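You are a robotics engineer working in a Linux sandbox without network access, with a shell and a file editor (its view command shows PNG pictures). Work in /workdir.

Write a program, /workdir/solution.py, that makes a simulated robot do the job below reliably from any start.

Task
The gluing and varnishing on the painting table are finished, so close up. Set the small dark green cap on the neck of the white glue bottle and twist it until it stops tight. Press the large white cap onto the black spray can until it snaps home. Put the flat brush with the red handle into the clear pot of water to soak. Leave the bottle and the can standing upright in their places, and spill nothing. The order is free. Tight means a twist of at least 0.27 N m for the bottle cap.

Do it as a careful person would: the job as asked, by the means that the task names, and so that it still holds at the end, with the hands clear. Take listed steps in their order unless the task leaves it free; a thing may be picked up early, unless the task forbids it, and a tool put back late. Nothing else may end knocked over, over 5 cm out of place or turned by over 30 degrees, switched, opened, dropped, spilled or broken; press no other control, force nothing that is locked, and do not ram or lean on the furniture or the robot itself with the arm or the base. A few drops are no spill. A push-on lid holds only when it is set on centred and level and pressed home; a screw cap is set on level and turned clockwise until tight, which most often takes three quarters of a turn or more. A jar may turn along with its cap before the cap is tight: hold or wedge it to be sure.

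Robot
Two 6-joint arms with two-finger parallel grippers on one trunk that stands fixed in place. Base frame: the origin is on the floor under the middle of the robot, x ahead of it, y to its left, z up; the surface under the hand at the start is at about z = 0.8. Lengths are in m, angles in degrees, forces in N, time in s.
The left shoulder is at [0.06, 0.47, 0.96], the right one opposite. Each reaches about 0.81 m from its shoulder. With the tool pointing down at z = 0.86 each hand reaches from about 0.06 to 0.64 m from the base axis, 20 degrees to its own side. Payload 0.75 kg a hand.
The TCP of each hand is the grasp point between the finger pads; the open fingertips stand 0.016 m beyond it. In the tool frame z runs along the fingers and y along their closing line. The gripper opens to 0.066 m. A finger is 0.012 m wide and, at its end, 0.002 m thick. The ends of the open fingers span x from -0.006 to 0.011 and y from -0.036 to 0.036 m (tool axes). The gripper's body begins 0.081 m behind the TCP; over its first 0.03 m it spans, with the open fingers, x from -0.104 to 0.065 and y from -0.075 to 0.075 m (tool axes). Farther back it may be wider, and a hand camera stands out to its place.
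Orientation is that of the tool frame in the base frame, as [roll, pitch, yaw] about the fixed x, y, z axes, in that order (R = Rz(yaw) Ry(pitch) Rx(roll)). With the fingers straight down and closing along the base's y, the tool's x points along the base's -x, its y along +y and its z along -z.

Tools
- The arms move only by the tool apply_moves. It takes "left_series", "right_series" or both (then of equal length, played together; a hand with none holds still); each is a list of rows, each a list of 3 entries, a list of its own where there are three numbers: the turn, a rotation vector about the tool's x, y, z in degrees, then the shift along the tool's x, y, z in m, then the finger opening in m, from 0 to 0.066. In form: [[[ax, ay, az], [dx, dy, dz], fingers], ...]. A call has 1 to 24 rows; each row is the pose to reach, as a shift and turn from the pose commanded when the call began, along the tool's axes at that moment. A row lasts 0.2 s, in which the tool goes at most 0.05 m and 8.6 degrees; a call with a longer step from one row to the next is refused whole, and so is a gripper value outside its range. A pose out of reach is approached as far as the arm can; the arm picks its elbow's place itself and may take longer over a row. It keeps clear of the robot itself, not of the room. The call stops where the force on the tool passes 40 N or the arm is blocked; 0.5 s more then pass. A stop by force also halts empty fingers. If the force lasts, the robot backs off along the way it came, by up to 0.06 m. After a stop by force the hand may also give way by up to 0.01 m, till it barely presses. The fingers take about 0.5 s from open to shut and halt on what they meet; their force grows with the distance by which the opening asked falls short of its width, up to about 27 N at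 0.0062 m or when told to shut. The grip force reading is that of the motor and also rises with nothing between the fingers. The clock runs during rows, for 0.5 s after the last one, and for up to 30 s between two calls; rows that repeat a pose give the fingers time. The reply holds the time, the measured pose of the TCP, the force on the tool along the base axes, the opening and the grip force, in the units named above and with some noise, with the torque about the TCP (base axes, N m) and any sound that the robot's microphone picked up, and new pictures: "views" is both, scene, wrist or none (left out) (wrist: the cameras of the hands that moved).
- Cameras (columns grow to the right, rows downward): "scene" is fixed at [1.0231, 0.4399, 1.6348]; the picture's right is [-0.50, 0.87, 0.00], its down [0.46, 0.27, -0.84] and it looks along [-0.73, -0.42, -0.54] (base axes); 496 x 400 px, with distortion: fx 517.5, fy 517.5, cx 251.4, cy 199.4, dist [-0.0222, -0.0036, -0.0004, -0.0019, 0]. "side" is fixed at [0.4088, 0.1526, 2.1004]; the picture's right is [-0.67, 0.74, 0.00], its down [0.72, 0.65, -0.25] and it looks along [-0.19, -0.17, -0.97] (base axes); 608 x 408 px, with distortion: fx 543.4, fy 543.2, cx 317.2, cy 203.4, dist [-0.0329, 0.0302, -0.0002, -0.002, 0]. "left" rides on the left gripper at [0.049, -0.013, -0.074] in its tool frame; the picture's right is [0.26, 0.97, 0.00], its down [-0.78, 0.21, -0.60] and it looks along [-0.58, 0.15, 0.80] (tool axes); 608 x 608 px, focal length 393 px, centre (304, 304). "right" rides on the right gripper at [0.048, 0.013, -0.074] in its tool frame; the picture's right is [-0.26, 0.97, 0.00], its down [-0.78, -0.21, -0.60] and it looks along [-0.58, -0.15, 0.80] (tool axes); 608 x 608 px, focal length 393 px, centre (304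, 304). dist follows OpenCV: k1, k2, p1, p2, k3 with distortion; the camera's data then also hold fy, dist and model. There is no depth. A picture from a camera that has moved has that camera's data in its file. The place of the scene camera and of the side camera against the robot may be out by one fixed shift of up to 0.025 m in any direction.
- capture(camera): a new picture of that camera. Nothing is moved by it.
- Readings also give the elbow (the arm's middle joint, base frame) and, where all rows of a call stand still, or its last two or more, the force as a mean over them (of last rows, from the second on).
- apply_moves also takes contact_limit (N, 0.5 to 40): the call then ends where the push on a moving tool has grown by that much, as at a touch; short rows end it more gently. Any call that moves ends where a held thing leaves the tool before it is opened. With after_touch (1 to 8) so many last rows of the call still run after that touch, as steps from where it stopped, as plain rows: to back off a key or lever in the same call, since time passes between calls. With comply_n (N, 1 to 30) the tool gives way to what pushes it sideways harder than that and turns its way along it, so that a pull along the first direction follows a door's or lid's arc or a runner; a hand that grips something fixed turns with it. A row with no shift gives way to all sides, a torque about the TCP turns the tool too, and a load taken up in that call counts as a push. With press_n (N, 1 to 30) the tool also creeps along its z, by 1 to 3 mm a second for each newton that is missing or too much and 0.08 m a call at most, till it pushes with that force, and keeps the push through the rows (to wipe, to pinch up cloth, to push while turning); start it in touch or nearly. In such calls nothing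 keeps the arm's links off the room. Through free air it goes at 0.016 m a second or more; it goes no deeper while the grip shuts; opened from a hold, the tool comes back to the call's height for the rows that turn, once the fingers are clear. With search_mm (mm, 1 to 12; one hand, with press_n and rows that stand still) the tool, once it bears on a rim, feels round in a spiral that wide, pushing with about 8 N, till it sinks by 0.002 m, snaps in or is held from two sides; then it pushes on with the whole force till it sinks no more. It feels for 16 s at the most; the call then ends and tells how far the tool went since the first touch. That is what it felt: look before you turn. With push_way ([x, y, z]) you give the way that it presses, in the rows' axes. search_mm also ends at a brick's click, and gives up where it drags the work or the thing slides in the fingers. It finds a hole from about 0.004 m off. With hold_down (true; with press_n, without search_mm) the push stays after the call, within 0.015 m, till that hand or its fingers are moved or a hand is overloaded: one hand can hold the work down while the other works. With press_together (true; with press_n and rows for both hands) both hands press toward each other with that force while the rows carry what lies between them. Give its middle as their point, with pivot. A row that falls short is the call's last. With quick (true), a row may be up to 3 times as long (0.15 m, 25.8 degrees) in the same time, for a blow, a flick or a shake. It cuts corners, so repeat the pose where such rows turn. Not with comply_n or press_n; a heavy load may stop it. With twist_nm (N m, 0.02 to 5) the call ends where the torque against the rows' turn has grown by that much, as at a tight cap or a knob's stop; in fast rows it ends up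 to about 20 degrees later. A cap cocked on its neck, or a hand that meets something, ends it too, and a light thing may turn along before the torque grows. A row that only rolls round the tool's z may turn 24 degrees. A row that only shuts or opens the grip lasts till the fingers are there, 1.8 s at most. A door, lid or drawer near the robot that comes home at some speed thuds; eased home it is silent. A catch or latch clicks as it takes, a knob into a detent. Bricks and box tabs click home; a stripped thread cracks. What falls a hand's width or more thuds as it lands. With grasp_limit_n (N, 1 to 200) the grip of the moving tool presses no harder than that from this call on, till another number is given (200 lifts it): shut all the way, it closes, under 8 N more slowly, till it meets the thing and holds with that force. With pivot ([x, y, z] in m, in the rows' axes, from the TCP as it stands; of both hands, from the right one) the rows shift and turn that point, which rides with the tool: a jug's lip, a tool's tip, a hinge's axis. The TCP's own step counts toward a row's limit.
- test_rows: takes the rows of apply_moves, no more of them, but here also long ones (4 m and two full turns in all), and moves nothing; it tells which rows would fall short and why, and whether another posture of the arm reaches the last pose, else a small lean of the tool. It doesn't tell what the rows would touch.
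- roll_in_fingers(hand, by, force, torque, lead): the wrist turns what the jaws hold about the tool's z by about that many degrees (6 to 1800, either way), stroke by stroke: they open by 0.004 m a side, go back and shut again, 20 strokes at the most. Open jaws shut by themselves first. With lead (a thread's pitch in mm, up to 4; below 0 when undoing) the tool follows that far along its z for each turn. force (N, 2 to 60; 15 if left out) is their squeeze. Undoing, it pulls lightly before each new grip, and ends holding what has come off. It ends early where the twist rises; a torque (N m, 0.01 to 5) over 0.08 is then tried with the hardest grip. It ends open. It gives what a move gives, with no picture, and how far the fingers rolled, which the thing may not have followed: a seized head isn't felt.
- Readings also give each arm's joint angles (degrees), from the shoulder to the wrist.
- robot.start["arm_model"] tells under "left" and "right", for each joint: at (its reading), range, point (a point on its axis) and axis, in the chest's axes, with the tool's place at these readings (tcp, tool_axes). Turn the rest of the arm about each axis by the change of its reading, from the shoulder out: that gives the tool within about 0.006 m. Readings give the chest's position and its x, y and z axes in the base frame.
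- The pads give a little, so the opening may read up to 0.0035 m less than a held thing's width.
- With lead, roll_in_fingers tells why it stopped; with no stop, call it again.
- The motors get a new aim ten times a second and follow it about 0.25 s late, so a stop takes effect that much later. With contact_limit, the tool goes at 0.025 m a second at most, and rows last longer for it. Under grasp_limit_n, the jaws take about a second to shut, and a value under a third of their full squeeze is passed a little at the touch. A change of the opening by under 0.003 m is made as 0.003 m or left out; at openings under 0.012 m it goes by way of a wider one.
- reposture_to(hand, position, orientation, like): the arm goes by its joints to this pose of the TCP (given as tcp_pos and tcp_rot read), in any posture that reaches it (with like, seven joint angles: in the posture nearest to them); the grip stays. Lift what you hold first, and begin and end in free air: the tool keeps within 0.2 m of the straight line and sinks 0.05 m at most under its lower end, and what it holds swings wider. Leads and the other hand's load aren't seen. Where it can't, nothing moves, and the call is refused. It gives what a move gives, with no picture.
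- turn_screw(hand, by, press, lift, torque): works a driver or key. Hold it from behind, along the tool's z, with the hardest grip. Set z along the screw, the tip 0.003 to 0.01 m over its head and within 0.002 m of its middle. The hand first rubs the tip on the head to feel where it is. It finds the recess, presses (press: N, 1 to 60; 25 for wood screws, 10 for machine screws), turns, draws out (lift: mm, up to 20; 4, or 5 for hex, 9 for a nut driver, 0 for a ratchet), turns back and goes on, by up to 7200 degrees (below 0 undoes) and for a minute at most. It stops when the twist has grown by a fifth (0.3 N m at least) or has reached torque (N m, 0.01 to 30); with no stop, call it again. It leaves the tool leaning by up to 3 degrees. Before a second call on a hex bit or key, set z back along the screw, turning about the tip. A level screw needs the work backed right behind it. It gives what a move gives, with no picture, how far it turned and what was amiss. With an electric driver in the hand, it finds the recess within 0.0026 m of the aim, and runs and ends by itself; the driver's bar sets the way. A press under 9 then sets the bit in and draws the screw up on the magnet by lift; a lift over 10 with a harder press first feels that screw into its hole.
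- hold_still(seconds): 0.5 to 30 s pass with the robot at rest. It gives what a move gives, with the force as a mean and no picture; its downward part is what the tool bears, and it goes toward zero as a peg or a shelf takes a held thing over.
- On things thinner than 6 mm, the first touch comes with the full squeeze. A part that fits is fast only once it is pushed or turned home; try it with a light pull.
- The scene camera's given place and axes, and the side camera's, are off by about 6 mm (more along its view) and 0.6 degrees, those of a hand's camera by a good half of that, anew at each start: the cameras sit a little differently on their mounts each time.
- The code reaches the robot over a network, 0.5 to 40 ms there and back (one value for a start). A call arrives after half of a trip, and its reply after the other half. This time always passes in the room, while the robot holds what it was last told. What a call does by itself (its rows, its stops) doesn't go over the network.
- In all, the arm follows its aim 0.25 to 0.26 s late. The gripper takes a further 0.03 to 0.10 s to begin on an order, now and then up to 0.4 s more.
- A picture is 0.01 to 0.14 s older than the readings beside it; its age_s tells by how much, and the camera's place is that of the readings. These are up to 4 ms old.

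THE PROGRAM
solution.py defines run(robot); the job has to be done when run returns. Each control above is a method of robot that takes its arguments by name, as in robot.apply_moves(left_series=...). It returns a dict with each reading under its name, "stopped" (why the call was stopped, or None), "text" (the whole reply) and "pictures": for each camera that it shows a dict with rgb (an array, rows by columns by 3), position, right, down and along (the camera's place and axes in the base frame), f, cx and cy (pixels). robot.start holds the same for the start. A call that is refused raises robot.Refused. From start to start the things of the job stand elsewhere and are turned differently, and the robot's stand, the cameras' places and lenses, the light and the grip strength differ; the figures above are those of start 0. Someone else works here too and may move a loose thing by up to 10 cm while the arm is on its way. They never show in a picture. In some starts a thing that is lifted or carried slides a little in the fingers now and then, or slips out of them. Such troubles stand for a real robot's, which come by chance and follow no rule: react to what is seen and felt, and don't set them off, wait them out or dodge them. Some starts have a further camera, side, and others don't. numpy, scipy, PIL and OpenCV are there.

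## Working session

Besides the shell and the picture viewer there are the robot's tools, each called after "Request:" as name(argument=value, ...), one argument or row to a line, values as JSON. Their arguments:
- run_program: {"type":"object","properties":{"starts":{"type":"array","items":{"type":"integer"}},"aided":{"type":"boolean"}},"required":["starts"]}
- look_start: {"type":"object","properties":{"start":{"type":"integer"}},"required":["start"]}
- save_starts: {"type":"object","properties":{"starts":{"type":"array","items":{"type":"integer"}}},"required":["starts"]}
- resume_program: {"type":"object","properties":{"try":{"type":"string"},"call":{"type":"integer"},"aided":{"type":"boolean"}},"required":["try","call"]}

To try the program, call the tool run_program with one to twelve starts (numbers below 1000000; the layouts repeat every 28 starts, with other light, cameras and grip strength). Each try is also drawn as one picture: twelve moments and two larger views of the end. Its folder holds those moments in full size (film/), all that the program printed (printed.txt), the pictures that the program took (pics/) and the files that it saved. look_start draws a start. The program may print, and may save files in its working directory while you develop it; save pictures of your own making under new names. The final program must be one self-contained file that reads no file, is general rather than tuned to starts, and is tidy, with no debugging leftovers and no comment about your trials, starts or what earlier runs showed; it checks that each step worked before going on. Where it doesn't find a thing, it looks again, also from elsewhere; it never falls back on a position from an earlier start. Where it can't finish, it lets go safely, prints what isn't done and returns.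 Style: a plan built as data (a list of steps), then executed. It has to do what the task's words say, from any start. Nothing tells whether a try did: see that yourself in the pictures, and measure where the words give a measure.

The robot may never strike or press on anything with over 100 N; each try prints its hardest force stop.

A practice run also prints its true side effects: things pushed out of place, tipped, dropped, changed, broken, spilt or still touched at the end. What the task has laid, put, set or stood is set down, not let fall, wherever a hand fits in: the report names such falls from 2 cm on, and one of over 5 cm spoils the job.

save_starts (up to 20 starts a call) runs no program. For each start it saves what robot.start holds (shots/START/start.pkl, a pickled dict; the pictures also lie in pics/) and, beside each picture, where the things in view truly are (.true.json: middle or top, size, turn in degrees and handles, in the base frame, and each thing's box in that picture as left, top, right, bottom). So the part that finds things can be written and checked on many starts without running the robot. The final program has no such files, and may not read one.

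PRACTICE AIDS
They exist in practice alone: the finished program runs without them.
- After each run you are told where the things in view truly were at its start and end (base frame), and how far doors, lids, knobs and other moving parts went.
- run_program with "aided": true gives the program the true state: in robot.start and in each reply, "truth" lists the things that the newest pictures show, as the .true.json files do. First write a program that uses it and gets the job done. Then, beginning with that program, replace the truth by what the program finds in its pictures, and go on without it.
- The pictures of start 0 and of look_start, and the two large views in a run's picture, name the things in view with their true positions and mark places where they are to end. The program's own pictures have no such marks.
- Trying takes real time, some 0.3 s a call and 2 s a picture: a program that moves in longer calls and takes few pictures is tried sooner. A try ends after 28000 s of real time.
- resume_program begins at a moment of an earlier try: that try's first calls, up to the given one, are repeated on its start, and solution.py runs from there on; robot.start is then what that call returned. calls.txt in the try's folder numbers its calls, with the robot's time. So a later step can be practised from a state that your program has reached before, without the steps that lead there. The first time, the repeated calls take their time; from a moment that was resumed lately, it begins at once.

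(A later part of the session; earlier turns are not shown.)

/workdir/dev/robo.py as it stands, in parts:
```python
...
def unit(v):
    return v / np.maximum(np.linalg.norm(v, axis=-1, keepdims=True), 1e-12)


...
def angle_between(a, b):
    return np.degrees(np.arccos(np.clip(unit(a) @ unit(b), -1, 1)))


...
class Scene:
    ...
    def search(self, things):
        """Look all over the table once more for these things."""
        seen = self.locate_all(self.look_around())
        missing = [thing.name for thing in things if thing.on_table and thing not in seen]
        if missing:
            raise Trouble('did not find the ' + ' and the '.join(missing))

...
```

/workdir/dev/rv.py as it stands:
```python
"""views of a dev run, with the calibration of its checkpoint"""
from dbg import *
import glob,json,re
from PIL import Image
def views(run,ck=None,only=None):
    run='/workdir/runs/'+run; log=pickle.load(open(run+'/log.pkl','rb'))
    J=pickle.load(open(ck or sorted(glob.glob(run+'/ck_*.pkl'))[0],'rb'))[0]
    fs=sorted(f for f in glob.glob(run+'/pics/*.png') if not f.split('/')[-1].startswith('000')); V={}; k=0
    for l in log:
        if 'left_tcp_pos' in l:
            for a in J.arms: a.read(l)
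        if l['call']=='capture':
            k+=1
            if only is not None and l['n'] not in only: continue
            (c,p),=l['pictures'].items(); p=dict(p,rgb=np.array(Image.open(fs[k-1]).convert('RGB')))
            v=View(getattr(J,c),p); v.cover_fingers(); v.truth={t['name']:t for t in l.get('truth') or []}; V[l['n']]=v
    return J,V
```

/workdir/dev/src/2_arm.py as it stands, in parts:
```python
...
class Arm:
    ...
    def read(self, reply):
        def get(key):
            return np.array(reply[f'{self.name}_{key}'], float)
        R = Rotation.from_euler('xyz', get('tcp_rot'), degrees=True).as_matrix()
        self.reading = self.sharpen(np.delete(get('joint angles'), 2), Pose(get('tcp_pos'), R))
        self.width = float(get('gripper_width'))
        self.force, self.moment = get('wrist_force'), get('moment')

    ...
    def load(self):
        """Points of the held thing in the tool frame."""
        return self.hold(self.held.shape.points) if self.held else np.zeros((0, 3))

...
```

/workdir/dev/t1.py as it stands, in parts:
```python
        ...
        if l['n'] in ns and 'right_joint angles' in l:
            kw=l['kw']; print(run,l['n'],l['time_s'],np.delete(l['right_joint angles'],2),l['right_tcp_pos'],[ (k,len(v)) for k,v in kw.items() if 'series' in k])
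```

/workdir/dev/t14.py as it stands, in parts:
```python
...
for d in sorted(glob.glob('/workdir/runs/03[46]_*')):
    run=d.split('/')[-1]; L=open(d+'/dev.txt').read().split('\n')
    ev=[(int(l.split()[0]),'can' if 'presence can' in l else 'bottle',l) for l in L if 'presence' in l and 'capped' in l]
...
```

```bash
cd /workdir/runs/037_start122; awk '/===== take_can_cap/{f=1} /===== make_safe|===== park/{f=0} f' dev.txt | grep -v LOCATE | cut -c1-185 | head -120
```

```text
 33 ===== take_can_cap 64.7
 35 locate can cap 1 True sup 0.72 p [0.3628, -0.2098, 0.7958] moved [6.7, -0.2, -3.3] err [2.8, 0.2]
 37 reach right [0.3366, -0.22, 0.8794] calls 2 err [0.7, -0.2, 0.3] [-0.3, 0.3, 0.4] q [52.0, 0.0, 139.0, -76.0, 19.0, 100.0]
 38 reach right [0.3366, -0.22, 0.8394] calls 1 err [0.2, -0.2, 0.2] [-0.2, 0.1, -0.0] q [52.0, 8.0, 141.0, -103.0, 19.0, 128.0]
 39 locate can cap 1 True sup 0.6 p [0.3573, -0.2103, 0.8004] moved [-5.5, -0.5, 4.5] err [-3.7, 0.7]
 40 reach right [0.3312, -0.2205, 0.844] calls 1 err [-0.5, 0.2, -0.1] [0.2, -0.3, 0.4] q [53.0, 7.0, 141.0, -100.0, 21.0, 126.0]
 42 reach right [0.3591, -0.2096, 0.844] calls 2 err [-0.4, -0.2, 0.8] [0.1, 0.3, 0.1] q [50.0, 10.0, 136.0, -95.0, 18.0, 118.0]
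 43 jaws right 0.0 -> 0.0644 at [0.3606, -0.2088, 0.8439]
 44 reach right [0.3606, -0.2088, 0.8689] calls 1 err [-0.3, -0.3, 0.2] [0.1, -0.0, 0.0] q [50.0, 6.0, 135.0, -79.0, 18.0, 102.0]
 45 hold can cap sup 0.67 p [16.8, -0.4, 42.2] change [-13.9, -0.1, 11.0] [-0.5, 1.1, 0.3] w 0.0644 truth ([0.376, -0.204, 0.853], -90.0, 1)
 45 ===== press_can_cap 104.3
 47 hold can cap sup 0.69 p [18.5, 0.4, 41.4] change [0.7, 0.3, -0.1] [-0.0, 2.2, -0.1] w 0.0644 truth ([0.377, -0.144, 1.096], -77.0, 1)
 47 locate can 1 True sup 0.73 p [0.4513, -0.1899, 0.7972] moved [2.6, 0.4, -0.4] err [0.3, 0.1]
 49 reach right [0.4415, -0.1965, 1.0829] calls 2 err [-0.6, -0.4, 0.2] [-0.1, -0.0, -0.1] q [36.0, -3.0, 98.0, -1.0, 45.0, 0.0]
 50 hold can cap sup 0.7 p [18.4, 0.2, 41.4] change [0.6, -0.2, 1.6] [0.3, 2.0, -0.2] w 0.0644 truth ([0.455, -0.188, 1.068], -76.0, 1)
 50 gone? can 0 0.7 ([0.451, -0.19, 0.905], 46.0, 0)
 54 reach right [0.4417, -0.1966, 1.0362] calls 4 err [-0.1, 0.6, 1.8] [-0.3, -0.4, 0.8] q [36.0, -2.0, 106.0, -1.0, 35.0, 2.0]
 55 press (2,) p [0.4425, -0.1954, 1.0295] F [6.1, 4.5, 9.4] Mz 0.01 q6 1
 56 press (4,) p [0.4427, -0.1954, 1.0293] F [1.8, -0.2, 9.8] Mz 0.02 q6 2
 57 press (6,) p [0.4431, -0.1953, 1.0291] F [-0.9, -2.2, 9.4] Mz 0.1 q6 3
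 58 press (8,) p [0.4424, -0.1958, 1.0292] F [-7.1, -5.3, 8.8] Mz 0.01 q6 1
 59 press (10,) p [0.4426, -0.1956, 1.0291] F [-2.9, -3.6, 15.5] Mz 0.01 q6 2
 60 press (12,) p [0.4427, -0.1954, 1.0292] F [-5.7, -3.8, 13.2] Mz -0.02 q6 1
 61 press (14,) p [0.4434, -0.1947, 1.0286] F [1.1, -0.6, 20.7] Mz -0.04 q6 2
 62 press (16,) p [0.4436, -0.1945, 1.0284] F [6.0, 4.4, 26.5] Mz -0.11 q6 2
 62 !!!!! Trouble('the can cap did not snap home')
119 ===== take_can_cap 238.8
121 locate can cap 1 True sup 0.62 p [0.3638, -0.2059, 0.797] moved [5.7, 0.8, -3.5] err [1.8, 1.1]
124 reach right [0.3377, -0.2161, 0.8806] calls 3 err [-0.3, 0.1, 0.0] [0.0, -0.1, -0.1] q [53.0, 1.0, 138.0, -75.0, 20.0, 99.0]
127 reach right [0.3377, -0.2161, 0.8406] calls 3 err [0.3, -1.0, -0.9] [0.1, 0.3, -0.0] q [52.0, 8.0, 140.0, -99.0, 20.0, 125.0]
128 locate can cap 1 True sup 0.56 p [0.3588, -0.2064, 0.8005] moved [-5.0, -0.6, 3.5] err [-3.2, 0.6]
130 reach right [0.3327, -0.2167, 0.8441] calls 2 err [-0.2, -0.7, -0.8] [-0.1, -0.2, 0.5] q [53.0, 7.0, 141.0, -99.0, 20.0, 126.0]
132 reach right [0.3606, -0.2057, 0.8441] calls 2 err [0.2, -0.6, 0.2] [0.1, 0.3, -0.4] q [50.0, 10.0, 135.0, -94.0, 18.0, 117.0]
133 jaws right 0.0 -> 0.0644 at [0.3621, -0.2054, 0.8445]
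134 reach right [0.3621, -0.2054, 0.8695] calls 1 err [-1.0, 0.2, -0.5] [0.3, 0.0, 0.2] q [50.0, 6.0, 134.0, -77.0, 18.0, 99.0]
135 hold can cap sup 0.78 p [23.1, -0.5, 40.8] change [-7.8, -0.6, 9.3] [0.3, 1.0, -0.3] w 0.0644 truth ([0.373, -0.202, 0.854], -86.0, 0)
135 ===== press_can_cap 270.6
137 hold can cap sup 0.73 p [28.6, -0.0, 43.1] change [5.9, 0.4, 2.6] [-0.3, 6.5, 0.3] w 0.0641 truth ([0.379, -0.144, 1.096], -68.0, 4)
137 locate can 1 True sup 0.74 p [0.4508, -0.19, 0.7974] moved [2.6, 0.3, -0.9] err [-0.2, -0.0]
139 hold can cap sup 0.6 p [28.5, 0.0, 43.0] change [-0.2, 0.0, -0.0] [-0.2, -0.0, 0.2] w 0.0641 truth ([0.326, -0.138, 1.106], -66.0, 2)
139 locate can 1 True sup 0.73 p [0.4509, -0.1901, 0.7971] moved [0.1, -0.1, -0.3] err [-0.1, -0.1]
141 reach right [0.4415, -0.1966, 1.0912] calls 2 err [-0.2, -1.2, 1.3] [0.7, -0.1, -0.4] q [36.0, -6.0, 103.0, -2.0, 37.0, 1.0]
142 hold can cap sup 0.67 p [28.9, 0.5, 42.6] change [0.4, 0.4, -0.3] [-0.2, 0.2, 0.2] w 0.0641 truth ([0.454, -0.19, 1.069], -67.0, 3)
142 gone? can 0 0.67 ([0.451, -0.19, 0.905], 46.0, 0)
149 reach right [0.442, -0.1964, 1.0444] calls 7 err [-0.2, -1.1, 1.0] [0.7, 0.0, 0.2] q [36.0, -4.0, 110.0, -3.0, 28.0, 3.0]
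150 press (2,) p [0.443, -0.1963, 1.0385] F [6.5, 5.9, 4.9] Mz -0.05 q6 2
151 press (4,) p [0.4437, -0.1965, 1.0373] F [2.5, 3.3, 6.2] Mz 0.06 q6 3
152 press (6,) p [0.4429, -0.1972, 1.0367] F [-4.8, -0.2, 7.6] Mz -0.05 q6 4
153 press (8,) p [0.4426, -0.1973, 1.0368] F [-6.2, -5.7, 11.3] Mz -0.05 q6 5
154 press (10,) p [0.443, -0.1971, 1.0367] F [-6.3, -4.9, 16.6] Mz -0.08 q6 4
155 press (12,) p [0.4437, -0.1968, 1.0362] F [-10.8, -5.3, 15.2] Mz -0.08 q6 3
156 press (14,) p [0.4438, -0.1969, 1.0359] F [-4.8, -3.3, 19.9] Mz -0.08 q6 3
157 press (16,) p [0.444, -0.1969, 1.0358] F [-1.4, -1.9, 21.7] Mz -0.05 q6 2
157 !!!!! Trouble('the can cap did not snap home')
212 ===== take_can_cap 410.8
214 locate can cap 1 True sup 0.56 p [0.3673, -0.207, 0.7976] moved [6.2, -0.0, -1.8] err [2.3, -0.0]
217 reach right [0.3411, -0.2172, 0.8812] calls 3 err [0.0, -1.4, 0.4] [0.1, 0.1, 0.2] q [52.0, 1.0, 138.0, -74.0, 20.0, 98.0]
218 reach right [0.3411, -0.2172, 0.8412] calls 1 err [-0.4, 1.0, 0.9] [-0.4, -0.3, 0.1] q [52.0, 8.0, 140.0, -103.0, 19.0, 128.0]
219 locate can cap 1 True sup 0.57 p [0.3612, -0.2068, 0.8005] moved [-6.1, 0.2, 3.0] err [-3.8, 0.2]
221 reach right [0.3351, -0.217, 0.8441] calls 2 err [0.4, 0.5, -0.8] [0.1, 0.1, -0.0] q [53.0, 7.0, 140.0, -97.0, 20.0, 123.0]
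223 reach right [0.363, -0.2061, 0.8441] calls 2 err [0.3, 0.0, 0.7] [-0.0, -0.2, -0.2] q [50.0, 11.0, 135.0, -97.0, 18.0, 120.0]
224 jaws right 0.0 -> 0.0641 at [0.365, -0.2049, 0.8441]
225 reach right [0.365, -0.2049, 0.8691] calls 1 err [-0.7, -1.6, 0.8] [0.5, 0.1, 0.2] q [50.0, 7.0, 133.0, -80.0, 19.0, 102.0]
226 hold can cap sup 0.85 p [30.1, -0.5, 34.2] change [-1.4, -0.1, 3.8] [0.3, 0.8, -0.2] w 0.0641 truth ([0.368, -0.207, 0.853], -80.0, 0)
226 ===== press_can_cap 440.8
229 hold can cap sup 0.74 p [30.8, -0.1, 32.6] change [0.9, 0.4, -1.1] [-0.5, 2.9, 0.5] w 0.0641 truth ([0.427, -0.344, 1.11], -66.0, 1)
229 locate can 1 True sup 0.58 p [0.4492, -0.1896, 0.7976] moved [1.1, 0.4, -0.6] err [-1.8, 0.4]
232 reach right [0.4515, -0.1877, 1.0837] calls 3 err [-1.5, 0.7, 0.9] [-0.1, -0.4, -0.2] q [36.0, -1.0, 96.0, -0.0, 44.0, -0.0]
233 hold can cap sup 0.72 p [30.8, 0.1, 32.8] change [1.0, 0.2, 2.5] [-0.5, 3.0, 0.4] w 0.0641 truth ([0.453, -0.187, 1.068], -65.0, 1)
235 hold can cap sup 0.76 p [30.7, 0.0, 32.5] change [3.7, 1.9, -1.8] [-0.6, 2.7, 0.4] w 0.0641 truth ([0.422, -0.34, 1.113], -66.0, 1)
235 locate can 1 True sup 0.56 p [0.4494, -0.1889, 0.7971] moved [0.2, 0.7, -0.5] err [-1.6, 1.1]
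237 reach right [0.4499, -0.1879, 1.0858] calls 2 err [-0.5, 0.3, -0.3] [-0.3, -0.2, 0.1] q [36.0, -2.0, 96.0, -1.0, 45.0, 0.0]
238 hold can cap sup 0.74 p [30.9, 0.1, 32.7] change [0.9, 0.1, -0.8] [-0.1, 3.0, 0.1] w 0.0641 truth ([0.451, -0.188, 1.071], -65.0, 0)
238 gone? can 0 0.74 ([0.451, -0.19, 0.905], 47.0, 0)
241 reach right [0.4517, -0.1872, 1.0366] calls 3 err [0.4, -0.5, 1.7] [0.3, -0.1, 0.3] q [36.0, 1.0, 104.0, -2.0, 35.0, 2.0]
242 press (2,) p [0.4525, -0.1875, 1.0311] F [8.6, 5.6, 8.5] Mz 0.02 q6 3
243 press (4,) p [0.4521, -0.1872, 1.0309] F [1.6, 1.5, 4.9] Mz 0.09 q6 2
244 press (6,) p [0.4517, -0.1872, 1.0304] F [1.3, 2.3, 15.3] Mz -0.1 q6 2
245 press (8,) p [0.452, -0.1874, 1.0302] F [-5.7, -6.5, 9.6] Mz 0.01 q6 3
246 press (10,) p [0.4523, -0.187, 1.03] F [-7.2, -4.5, 13.3] Mz -0.09 q6 3
247 press (12,) p [0.4525, -0.1868, 1.0299] F [0.1, -1.3, 22.7] Mz -0.03 q6 3
248 press (14,) p [0.4526, -0.1866, 1.0298] F [-6.3, -1.9, 19.1] Mz -0.06 q6 2
249 press (16,) p [0.4528, -0.1867, 1.0295] F [-9.5, -6.3, 16.1] Mz 0.0 q6 2
249 !!!!! Trouble('the can cap did not snap home')
303 ===== take_can_cap 585.1
305 locate can cap 1 True sup 0.77 p [0.3653, -0.2086, 0.7982] moved [1.8, -0.3, -1.3] err [-1.7, 0.4]
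310 reach right [0.3377, -0.2138, 0.8818] calls 5 err [-1.1, 1.0, -1.6] [-0.1, 0.1, 0.6] q [57.0, 3.0, 135.0, -67.0, 30.0, 103.0]
312 reach right [0.3377, -0.2138, 0.8418] calls 2 err [1.2, -0.4, 0.9] [-0.2, 0.2, -0.1] q [57.0, 10.0, 137.0, -84.0, 27.0, 122.0]
313 locate can cap 1 True sup 0.77 p [0.3658, -0.2079, 0.7991] moved [0.5, 0.6, 0.9] err [-2.2, 0.1]
318 reach right [0.3382, -0.2132, 0.8427] calls 5 err [0.5, -0.4, -0.8] [0.5, 0.7, 0.5] q [57.0, 10.0, 136.0, -80.0, 28.0, 119.0]
319 reach right [0.3676, -0.2076, 0.8427] calls 1 err [0.8, -1.0, 0.9] [0.2, 0.0, -0.5] q [53.0, 13.0, 132.0, -83.0, 26.0, 116.0]
320 jaws right 0.0 -> 0.0641 at [0.3691, -0.2069, 0.8422]
321 reach right [0.3691, -0.2069, 0.8672] calls 1 err [1.2, -0.0, -0.2] [0.1, 0.4, -0.2] q [52.0, 9.0, 131.0, -72.0, 26.0, 104.0]
322 hold can cap sup 0.61 p [17.3, 0.4, 40.4] change [-13.2, 0.7, 9.7] [-0.1, 1.5, 0.2] w 0.0641 truth ([0.385, -0.204, 0.852], -78.0, 0)
322 ===== press_can_cap 620.9
324 hold can cap sup 0.66 p [13.9, 0.6, 43.1] change [-2.8, 0.5, 1.8] [-0.1, 0.4, -0.0] w 0.0623 truth ([0.378, -0.137, 1.102], -55.0, 1)
324 locate can 1 True sup 0.72 p [0.4504, -0.1902, 0.7972] moved [2.5, 0.1, -1.3] err [0.4, -0.2]
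327 reach right [0.4366, -0.2004, 1.0826] calls 3 err [0.9, 0.8, 1.2] [0.0, 0.4, 0.0] q [36.0, -4.0, 100.0, -1.0, 45.0, 1.0]
328 hold can cap sup 0.71 p [14.0, 0.2, 43.7] change [0.2, -0.5, 0.8] [0.3, 1.0, -0.2] w 0.0623 truth ([0.453, -0.189, 1.067], -54.0, 1)
328 gone? can 0 0.71 ([0.45, -0.19, 0.905], 47.0, 0)
334 reach right [0.4364, -0.2005, 1.0359] calls 6 err [0.2, 0.7, 0.9] [-0.4, -0.3, -0.1] q [36.0, -3.0, 108.0, 1.0, 35.0, -1.0]
335 press (2,) p [0.4378, -0.1995, 1.0284] F [0.0, 1.6, 9.4] Mz -0.01 q6 -1
336 press (4,) p [0.4381, -0.1993, 1.0281] F [1.9, 1.8, 10.0] Mz 0.0 q6 -1
337 press (6,) p [0.438, -0.1993, 1.028] F [1.3, -0.3, 9.0] Mz 0.02 q6 0
338 press (8,) p [0.4361, -0.2, 1.0278] F [-0.5, 0.2, 10.7] Mz -0.02 q6 -1
339 press (10,) p [0.4358, -0.2004, 1.0274] F [-1.6, -2.9, 12.1] Mz -0.01 q6 -2
340 press (12,) p [0.4362, -0.2002, 1.0271] F [-0.6, -2.0, 16.9] Mz -0.03 q6 -2
341 press (14,) p [0.4352, -0.2005, 1.0255] F [-7.8, -8.1, 14.0] Mz 0.0 q6 0
342 press (16,) p [0.4362, -0.2001, 1.0253] F [-6.6, -6.3, 20.6] Mz -0.03 q6 0
342 !!!!! Trouble('the can cap did not snap home')
401 ===== take_can_cap 758.7
403 locate can cap 1 True sup 0.57 p [0.3696, -0.2095, 0.7985] moved [3.2, 0.2, -1.8] err [-0.4, 0.5]
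406 reach right [0.342, -0.2146, 0.8821] calls 3 err [-1.0, -0.4, 0.4] [0.2, -0.1, 0.1] q [56.0, 3.0, 134.0, -68.0, 30.0, 103.0]
407 reach right [0.342, -0.2146, 0.8421] calls 1 err [1.8, -0.2, 0.0] [-0.0, 0.1, 0.0] q [56.0, 10.0, 136.0, -84.0, 28.0, 121.0]
408 locate can cap 1 True sup 0.7 p [0.3683, -0.2095, 0.7993] moved [-1.3, 0.0, 0.8] err [-1.7, 0.5]
411 reach right [0.3407, -0.2145, 0.8429] calls 3 err [0.3, 0.4, -0.4] [-0.1, -0.1, -0.2] q [57.0, 10.0, 136.0, -83.0, 28.0, 121.0]
414 reach right [0.3702, -0.2091, 0.8429] calls 3 err [0.9, -0.2, 0.2] [0.1, 0.2, -0.1] q [52.0, 13.0, 131.0, -82.0, 26.0, 115.0]
415 jaws right 0.0 -> 0.0641 at [0.3702, -0.2086, 0.8434]
416 reach right [0.3702, -0.2086, 0.8684] calls 1 err [-0.2, -0.5, -0.9] [0.1, 0.2, 0.2] q [52.0, 8.0, 130.0, -71.0, 27.0, 104.0]
417 hold can cap sup 0.64 p [17.7, 0.2, 41.7] change [-12.3, 0.7, 9.3] [-0.3, 2.0, 0.3] w 0.0641 truth ([0.387, -0.206, 0.854], -79.0, 0)
```

```bash
cd /workdir/runs/037_start109; awk '/===== press_can_cap/{f=1} /===== make_safe|===== park/{f=0} f' dev.txt | grep -v LOCATE | cut -c1-185; cd ../037_start122; ls ov | head -30
```

```text
 50 ===== press_can_cap 104.5
 52 hold can cap sup 0.94 p [-0.1, -0.2, 41.4] change [0.2, 0.1, 0.0] [-0.2, 1.0, 0.1] w 0.0643 truth ([0.333, -0.082, 1.102], -72.0, 0)
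 52 locate can 1 True sup 0.65 p [0.3891, -0.1527, 0.7982] moved [0.9, -0.0, -1.4] err [8.1, 0.3]
 54 reach right [0.3833, -0.1576, 1.082] calls 2 err [-0.2, -1.3, -0.4] [-0.1, -0.2, 0.2] q [44.0, 11.0, 72.0, -0.0, 86.0, 0.0]
 55 hold can cap sup 0.91 p [-0.1, -0.2, 41.3] change [0.2, 0.0, 0.6] [0.3, 0.6, -0.1] w 0.0643 truth ([0.383, -0.155, 1.068], -71.0, 1)
 55 gone? can 0 0.79 ([0.381, -0.153, 0.905], 68.0, 0)
 59 reach right [0.3832, -0.1579, 1.0355] calls 4 err [-0.5, -0.2, -0.1] [-0.1, -0.8, 0.2] q [44.0, 10.0, 83.0, -0.0, 76.0, 0.0]
 60 press (2,) p [0.383, -0.1583, 1.0294] F [14.3, 12.6, 6.8] Mz -0.03 q6 0
 61 press (4,) p [0.3836, -0.1576, 1.0291] F [9.3, 9.0, 8.1] Mz -0.03 q6 0
 62 press (6,) p [0.3834, -0.1579, 1.029] F [-1.7, -3.0, 5.0] Mz 0.02 q6 0
 63 press (8,) p [0.3832, -0.1583, 1.0284] F [-1.3, -0.9, 13.8] Mz 0.02 q6 0
 64 press (10,) p [0.3828, -0.1591, 1.0244] F [0.7, 0.1, 24.1] Mz 0.04 q6 0
 65 press (12,) p [0.3835, -0.1577, 1.0172] F [-2.7, -2.9, 18.1] Mz -0.02 q6 0
 66 press (14,) p [0.3837, -0.1574, 1.0169] F [-2.5, -3.2, 19.5] Mz -0.01 q6 0
 67 press (16,) p [0.3843, -0.157, 1.0146] F [0.1, 1.2, 22.1] Mz 0.0 q6 0
 67 !!!!! Trouble('the can cap did not snap home')
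141 ===== press_can_cap 264.4
144 hold can cap sup 0.92 p [-2.2, 0.1, 41.1] change [-1.6, 0.2, 0.4] [-0.3, 0.3, 0.0] w 0.0638 truth ([0.334, -0.081, 1.099], -75.0, 0)
144 locate can 1 True sup 0.64 p [0.3891, -0.1519, 0.7983] moved [1.0, -0.1, -1.6] err [8.1, 0.1]
146 reach right [0.3823, -0.1583, 1.082] calls 2 err [-0.0, 0.0, -0.3] [-0.1, -0.1, -0.1] q [44.0, 11.0, 72.0, -0.0, 87.0, -0.0]
147 hold can cap sup 0.92 p [-2.2, 0.1, 41.0] change [0.1, -0.0, 0.1] [0.1, 0.2, -0.0] w 0.0638 truth ([0.382, -0.153, 1.069], -75.0, 1)
147 gone? can 0 0.74 ([0.381, -0.152, 0.905], 66.0, 0)
148 reach right [0.3823, -0.1584, 1.0353] calls 1 err [0.5, -0.4, 0.5] [-0.1, -0.2, 0.1] q [44.0, 10.0, 82.0, -0.0, 77.0, -0.0]
149 press (2,) p [0.3818, -0.159, 1.0302] F [12.6, 13.2, 10.4] Mz 0.0 q6 0
150 press (4,) p [0.3815, -0.1591, 1.0301] F [2.9, 4.0, 3.4] Mz 0.02 q6 0
151 press (6,) p [0.3807, -0.1594, 1.0298] F [-2.6, -1.7, 7.0] Mz 0.0 q6 0
152    >> apply_moves ['heard: snap']
152 press (8,) p [0.3809, -0.1593, 1.0281] F [-1.8, -0.1, 18.1] Mz -0.13 q6 0
153 press (1, 5) p [0.3808, -0.1595, 1.0278] F [-11.0, -8.6, 5.3] Mz 0.0 q6 0
154 jaws right 0.066 -> 0.066 at [0.3813, -0.1596, 1.0175]
157 reach right [0.3808, -0.1595, 1.0778] calls 3 err [-1.5, -0.6, -4.8] [-0.1, -0.7, -0.2] q [44.0, 10.0, 74.0, -0.0, 85.0, 0.0]
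158 presence can capped 0.85 ([0.381, -0.153, 0.905], 66.0, 0)
158 presence can  0.36 ([0.381, -0.153, 0.905], 66.0, 0)
035_loc_can_cap.jpg
039_loc_can_cap.jpg
045_hold_can_cap.jpg
047_hold_can_cap.jpg
047_loc_can.jpg
050_hold_can_cap.jpg
073_hold_can_cap.jpg
121_loc_can_cap.jpg
128_loc_can_cap.jpg
135_hold_can_cap.jpg
137_hold_can_cap.jpg
137_loc_can.jpg
139_hold_can_cap.jpg
139_loc_can.jpg
142_hold_can_cap.jpg
166_hold_can_cap.jpg
214_loc_can_cap.jpg
219_loc_can_cap.jpg
226_hold_can_cap.jpg
229_hold_can_cap.jpg
229_loc_can.jpg
233_hold_can_cap.jpg
235_hold_can_cap.jpg
235_loc_can.jpg
238_hold_can_cap.jpg
258_hold_can_cap.jpg
305_loc_can_cap.jpg
313_loc_can_cap.jpg
322_hold_can_cap.jpg
324_hold_can_cap.jpg
```

```bash
cd /workdir/dev; cat > t15.py <<'E'
from rv import *
rows=[]
for d in sorted(glob.glob('/workdir/runs/03[3-9]_*')+glob.glob('/workdir/runs/04*')):
    if not os.path.exists(d+'/log.pkl') or not glob.glob(d+'/ck_*'): continue
    L=open(d+'/dev.txt').read().split('\n'); log={l['n']:l for l in pickle.load(open(d+'/log.pkl','rb'))}
    cks=sorted(glob.glob(d+'/ck_*.pkl'))
    if len(cks)<2: continue
    try: J=pickle.load(open(cks[1],'rb'))[0]
    except Exception as e: print(d,repr(e)[:60]); continue
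    a=J.right; on=False
    def pose(n):
        while 'right_tcp_pos' not in log[n]: n-=1
        a.read(log[n]); return a.pose
    for l in L:
        if '===== press_can_cap' in l: on=True; P=[]; snap=False; continue
        if on and '=====' in l:
            on=False
            if not P: continue
            u=unit((can-a.shoulder)*[1,1,0])[:2]; B=np.array([u,[-u[1],u[0]]])
            T=pose(hn); est=(T.p+T.R@hold-can)[:2]; err=B@(ct[:2]-cant-est)*1e3
            ps=[pose(n) for n,f in P if 2<=f<=8]; o=[B@(T.p+T.R@hold-can)[:2]*1e3 for T in ps]
            tilt=angle_between(T.axis,-UP)
            print(d.split('/')[-1].ljust(13),'SNAP' if snap else 'fail',max(f for n,f in P),'hand tilt %2.0f'%tilt,'cap tilt',ctilt,'est err',np.round(err,1),'drift first',np.round(o[0],1),'last',np.round(o[-1],1),'total',np.round(err+o[-1],1),'|%.1f|'%np.linalg.norm(err+o[-1]),'canz %.1f'%(1e3*(can[2]-.8)),'hold',np.round(hold*1e3))
            rows.append([snap,*err,*o[0],*o[-1],tilt,can[2]-.8])
        if not on: continue
        if 'heard: snap' in l: snap=True
        m=re.search(r'(\d+) hold can cap .* p (\[.*?\]) change.*truth \((\[.*?\]), \S+, (\S+)\)',l)
        if m and not P: hn=int(m[1]); hold=np.array(eval(m[2]))/1e3; ct=np.array(eval(m[3])); ctilt=m[4]
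        m=re.search(r'locate can 1 True .* p (\[.*?\]) moved.*err (\[.*?\])',l)
        if m and not P: can=np.array(eval(m[1])); cant=can[:2]-np.array(eval(m[2]))/1e3
        m=re.search(r'(\d+) press \((\d+),',l)
        if m: P.append((int(m[1]),int(m[2])))
rows=np.array(rows,float); print(rows.mean(0).round(2),rows.std(0).round(2)); print(np.corrcoef(rows.T)[1].round(2))
E
export OMP_NUM_THREADS=1; timeout 500 python t15.py
```

```text
033_start64   SNAP 6 hand tilt 20 cap tilt 1 est err [0.2 0.2] drift first [-0.4  0.2] last [ 0.1 -0.2] total [ 0.3 -0. ] |0.3| canz -0.3 hold [16.  0. 40.]
033_start66   SNAP 4 hand tilt 41 cap tilt 2 est err [ 2.2 -1. ] drift first [ 2.4 -0.4] last [3.  0.3] total [ 5.1 -0.7] |5.2| canz -2.4 hold [18. -0. 42.]
033_start67   SNAP 8 hand tilt  1 cap tilt 1 est err [-0.3  2.2] drift first [ 0.1 -0.1] last [-0.1  0.4] total [-0.5  2.6] |2.7| canz 0.1 hold [ 0. -0. 41.]
033_start69   SNAP 6 hand tilt 10 cap tilt 0 est err [ 0.3 -0.2] drift first [ 1.5 -0. ] last [0.6 0.7] total [0.9 0.5] |1.1| canz -2.7 hold [-0.  0. 42.]
033_start70   SNAP 8 hand tilt 16 cap tilt 1 est err [ 0.1 -0.3] drift first [ 3.  -0.3] last [ 1.2 -0.2] total [ 1.3 -0.5] |1.4| canz -1.1 hold [ 8.  0. 43.]
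033_start74   SNAP 6 hand tilt 20 cap tilt 2 est err [ 3.3 -1.4] drift first [1.  0.7] last [-1.5  0.8] total [ 1.8 -0.6] |1.9| canz -0.3 hold [ 4.  1. 45.]
033_start77   SNAP 6 hand tilt 20 cap tilt 1 est err [0.9 0.6] drift first [-0.  -0.3] last [-0.5  1. ] total [0.4 1.6] |1.6| canz -2.0 hold [16. -0. 39.]
033_start78   SNAP 6 hand tilt 15 cap tilt 1 est err [1.1 0.1] drift first [1.  0.2] last [0.6 0.5] total [1.7 0.6] |1.8| canz 1.4 hold [ 7.  0. 42.]
033_start80   fail 24 hand tilt 35 cap tilt 4 est err [ 5.2 -1.4] drift first [6.8 0.4] last [3.  0.1] total [ 8.2 -1.2] |8.3| canz 0.6 hold [13. -0. 42.]
033_start80   SNAP 4 hand tilt 35 cap tilt 0 est err [1.8 0.9] drift first [ 0.8 -0.9] last [ 0.6 -0.6] total [2.4 0.3] |2.4| canz 0.5 hold [25.  0. 36.]
033_start82   SNAP 6 hand tilt 30 cap tilt 0 est err [0.8 0.1] drift first [0.8 0.2] last [-0.1  0.4] total [0.7 0.5] |0.9| canz -2.1 hold [26. -0. 36.]
034_start100  SNAP 6 hand tilt  1 cap tilt 1 est err [0.2 0.6] drift first [-0.5 -0. ] last [1.5 0.8] total [1.8 1.4] |2.3| canz -1.7 hold [ 3.  0. 42.]
034_start101  SNAP 6 hand tilt 10 cap tilt 1 est err [0.1 0.3] drift first [2.2 0.2] last [-0.4  0. ] total [-0.3  0.3] |0.5| canz 0.5 hold [-0.  1. 40.]
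034_start84   SNAP 6 hand tilt 16 cap tilt 1 est err [1.6 0.3] drift first [0.3 0.2] last [ 0.8 -0.3] total [2.4 0.1] |2.4| canz -0.9 hold [ 7.  0. 40.]
034_start85   SNAP 6 hand tilt 10 cap tilt 1 est err [ 0.9 -0.3] drift first [-0.2 -0.2] last [ 0.9 -0. ] total [ 1.7 -0.3] |1.8| canz -0.4 hold [10. -0. 40.]
034_start86   SNAP 8 hand tilt  9 cap tilt 1 est err [0.8 0.4] drift first [-0.2 -0.3] last [-0.  -0.4] total [ 0.8 -0.1] |0.8| canz -2.2 hold [-2. -0. 44.]
034_start87   SNAP 6 hand tilt 10 cap tilt 1 est err [0.2 0.6] drift first [ 0.1 -0.3] last [ 0.2 -0.6] total [ 0.4 -0.1] |0.4| canz -1.1 hold [ 8.  0. 40.]
034_start88   SNAP 6 hand tilt 11 cap tilt 1 est err [ 0.3 -0.9] drift first [-0.1  0. ] last [-0.1 -0. ] total [ 0.2 -0.9] |0.9| canz -0.6 hold [ 8. -0. 43.]
034_start90   SNAP 8 hand tilt  1 cap tilt 1 est err [-1.7  0.7] drift first [1.3 0. ] last [ 2.2 -0.5] total [0.6 0.1] |0.6| canz -0.7 hold [-4.  0. 39.]
034_start91   SNAP 8 hand tilt  1 cap tilt 0 est err [ 1.1 -0.6] drift first [-0.1  0.1] last [ 0.6 -0.1] total [ 1.8 -0.7] |1.9| canz -2.1 hold [-4.  0. 41.]
034_start93   SNAP 8 hand tilt 21 cap tilt 1 est err [ 1.5 -0.2] drift first [-0.6 -0. ] last [0.9 0.1] total [ 2.4 -0.2] |2.4| canz -3.3 hold [16.  1. 39.]
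034_start96   SNAP 8 hand tilt 15 cap tilt 1 est err [-0.5  0.6] drift first [1.8 0.1] last [1.1 0.2] total [0.6 0.8] |1.1| canz -0.4 hold [ 4. -0. 42.]
036_start101  SNAP 8 hand tilt 10 cap tilt 2 est err [2.  0.2] drift first [3.3 1. ] last [-0.4 -0.5] total [ 1.6 -0.3] |1.6| canz 1.0 hold [ 1.  0. 42.]
036_start104  SNAP 4 hand tilt 10 cap tilt 0 est err [ 0.8 -0.8] drift first [-0.2 -0.5] last [-0.5  0.1] total [ 0.3 -0.6] |0.7| canz -0.8 hold [ 6. -0. 42.]
036_start107  SNAP 6 hand tilt 10 cap tilt 0 est err [ 0.6 -0.9] drift first [-0.4 -0.2] last [-0.1 -0.3] total [ 0.5 -1.3] |1.4| canz 1.1 hold [ 8. -0. 40.]
036_start109  SNAP 8 hand tilt 10 cap tilt 3 est err [-2.3 -1.8] drift first [1.9 0.9] last [ 1.4 -0.1] total [-0.9 -1.9] |2.1| canz -1.8 hold [11. -0. 46.]
036_start111  SNAP 8 hand tilt 15 cap tilt 1 est err [ 0.9 -0.7] drift first [0.2 0. ] last [0.9 0.3] total [ 1.8 -0.4] |1.8| canz -0.7 hold [11. -0. 41.]
036_start113  SNAP 6 hand tilt 10 cap tilt 1 est err [ 1.9 -1.4] drift first [0.  0.8] last [0.7 0.7] total [ 2.6 -0.7] |2.7| canz 0.2 hold [ 8. -0. 40.]
036_start114  SNAP 6 hand tilt 10 cap tilt 1 est err [0.5 0.8] drift first [ 0.9 -0.4] last [ 0.4 -0.5] total [1.  0.3] |1.0| canz -2.5 hold [-2. -0. 44.]
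036_start117  fail 16 hand tilt 15 cap tilt 1 est err [0.8 0.2] drift first [ 4.6 -0.6] last [ 0.  -0.8] total [ 0.8 -0.6] |1.0| canz -0.9 hold [ 2.  0. 43.]
036_start117  fail 16 hand tilt 15 cap tilt 1 est err [ 1.1 -0.1] drift first [3.1 0.1] last [-0.9  0.2] total [0.1 0. ] |0.1| canz -0.4 hold [ 1. -0. 39.]
036_start117  SNAP 10 hand tilt 30 cap tilt 1 est err [1.6 1.5] drift first [0.8 0.3] last [-0.6  0.3] total [1.1 1.8] |2.1| canz 1.5 hold [13.  0. 43.]
036_start47   fail 24 hand tilt 30 cap tilt 0 est err [ 0.5 -0.3] drift first [ 3.1 -0. ] last [3.9 0.4] total [4.4 0.1] |4.4| canz -0.7 hold [20. -0. 41.]
036_start47   SNAP 6 hand tilt 15 cap tilt 0 est err [ 0.2 -0.2] drift first [ 1.3 -0.6] last [ 0.7 -0.2] total [ 0.8 -0.4] |0.9| canz -2.1 hold [ 2. -0. 43.]
036_start61   SNAP 6 hand tilt 15 cap tilt 1 est err [-0.   0.5] drift first [0.5 0.2] last [1.2 0.3] total [1.2 0.8] |1.5| canz 0.0 hold [ 3. -0. 41.]
036_start64   SNAP 6 hand tilt 20 cap tilt 1 est err [0.3 0.6] drift first [-0.2  0. ] last [ 0.4 -0.5] total [0.7 0.1] |0.7| canz -1.4 hold [17. -0. 40.]
036_start99   SNAP 4 hand tilt 15 cap tilt 0 est err [ 1.3 -0.9] drift first [0.9 0.5] last [-0.7  1. ] total [0.6 0. ] |0.6| canz -2.8 hold [12. -0. 40.]
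037_start109  fail 16 hand tilt 10 cap tilt 1 est err [-0.  -1.6] drift first [ 0.2 -0.1] last [ 1.  -0.4] total [ 1.  -1.9] |2.2| canz -1.8 hold [-0. -0. 41.]
037_start109  SNAP 8 hand tilt 10 cap tilt 1 est err [ 0.1 -1.6] drift first [-0.  0.] last [-0.7  0.4] total [-0.6 -1.2] |1.3| canz -1.7 hold [-2.  0. 41.]
037_start120  SNAP 6 hand tilt 20 cap tilt 1 est err [1.4 1.3] drift first [-0.8  0.2] last [-0.3 -0.4] total [1.1 0.9] |1.4| canz -0.6 hold [16. -0. 38.]
037_start121  SNAP 8 hand tilt 20 cap tilt 4 est err [-0.5 -0.3] drift first [-0.6 -0.5] last [-0.2  0.3] total [-0.7 -0. ] |0.7| canz -1.9 hold [16.  0. 44.]
037_start122  fail 16 hand tilt 40 cap tilt 1 est err [ 3.2 -0.1] drift first [3.1 0.4] last [2.7 0.3] total [5.9 0.2] |5.9| canz -2.8 hold [18.  0. 41.]
037_start122  fail 16 hand tilt 46 cap tilt 3 est err [ 1.8 -0.3] drift first [ 1.8 -1. ] last [ 1.1 -1.4] total [ 2.9 -1.8] |3.4| canz -2.9 hold [29.  0. 43.]
037_start122  fail 16 hand tilt 41 cap tilt 0 est err [2.1 1. ] drift first [ 2.3 -1.3] last [ 1.4 -0.6] total [3.4 0.4] |3.4| canz -2.9 hold [31.  0. 33.]
037_start122  fail 16 hand tilt 40 cap tilt 1 est err [ 2.8 -1.2] drift first [2.8 0. ] last [0.9 0.5] total [ 3.8 -0.7] |3.8| canz -2.8 hold [14.  0. 44.]
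037_start122  fail 16 hand tilt 40 cap tilt 2 est err [ 2.9 -0.4] drift first [ 3.6 -0. ] last [ 2.5 -0.9] total [ 5.4 -1.3] |5.6| canz -3.1 hold [16.  0. 43.]
037_start122  fail 16 hand tilt 40 cap tilt 0 est err [ 2.  -0.7] drift first [ 3.9 -1. ] last [ 3.3 -1.1] total [ 5.3 -1.8] |5.6| canz -3.1 hold [31. -0. 34.]
037_start123  SNAP 6 hand tilt  1 cap tilt 1 est err [0.4 1.8] drift first [ 0.2 -0.2] last [0.8 0.1] total [1.2 1.9] |2.2| canz -0.8 hold [ 0.  0. 42.]
037_start124  SNAP 6 hand tilt 15 cap tilt 1 est err [0.5 1.3] drift first [1.3 0.5] last [0.6 1.1] total [1.1 2.4] |2.7| canz 1.1 hold [ 5. -0. 43.]
037_start125  SNAP 6 hand tilt 11 cap tilt 0 est err [ 0.  -0.5] drift first [-0.8 -0.2] last [-0.   0.5] total [ 0. -0.] |0.0| canz -2.0 hold [ 0.  0. 41.]
037_start126  SNAP 6 hand tilt 16 cap tilt 1 est err [1.3 0.2] drift first [0.7 0.1] last [0.8 0.6] total [2.1 0.8] |2.2| canz -1.1 hold [ 6.  0. 42.]
037_start127  SNAP 6 hand tilt 16 cap tilt 1 est err [-0.5 -0.8] drift first [1.5 0.9] last [1.3 1.1] total [0.7 0.2] |0.8| canz -4.2 hold [12. -0. 40.]
037_start128  SNAP 8 hand tilt  1 cap tilt 1 est err [-0.8  0.8] drift first [0.5 0. ] last [ 0.7 -1.3] total [-0.1 -0.5] |0.5| canz -2.0 hold [ 2. -0. 42.]
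037_start129  SNAP 6 hand tilt 10 cap tilt 1 est err [1.3 0.5] drift first [1.9 0.8] last [0.2 0.1] total [1.5 0.7] |1.6| canz 1.0 hold [ 2.  0. 41.]
037_start130  SNAP 8 hand tilt 20 cap tilt 1 est err [1.8 0. ] drift first [1.8 0.5] last [-0.1 -0.2] total [ 1.7 -0.2] |1.7| canz 2.5 hold [ 4.  0. 43.]
[ 0.8   0.91 -0.05  1.17  0.    0.67  0.03 17.77 -0.  ] [ 0.4   1.23  0.88  1.53  0.48  1.1   0.58 11.79  0.  ]
[-0.45  1.   -0.18  0.47 -0.01  0.17 -0.01  0.64  0.06]
```

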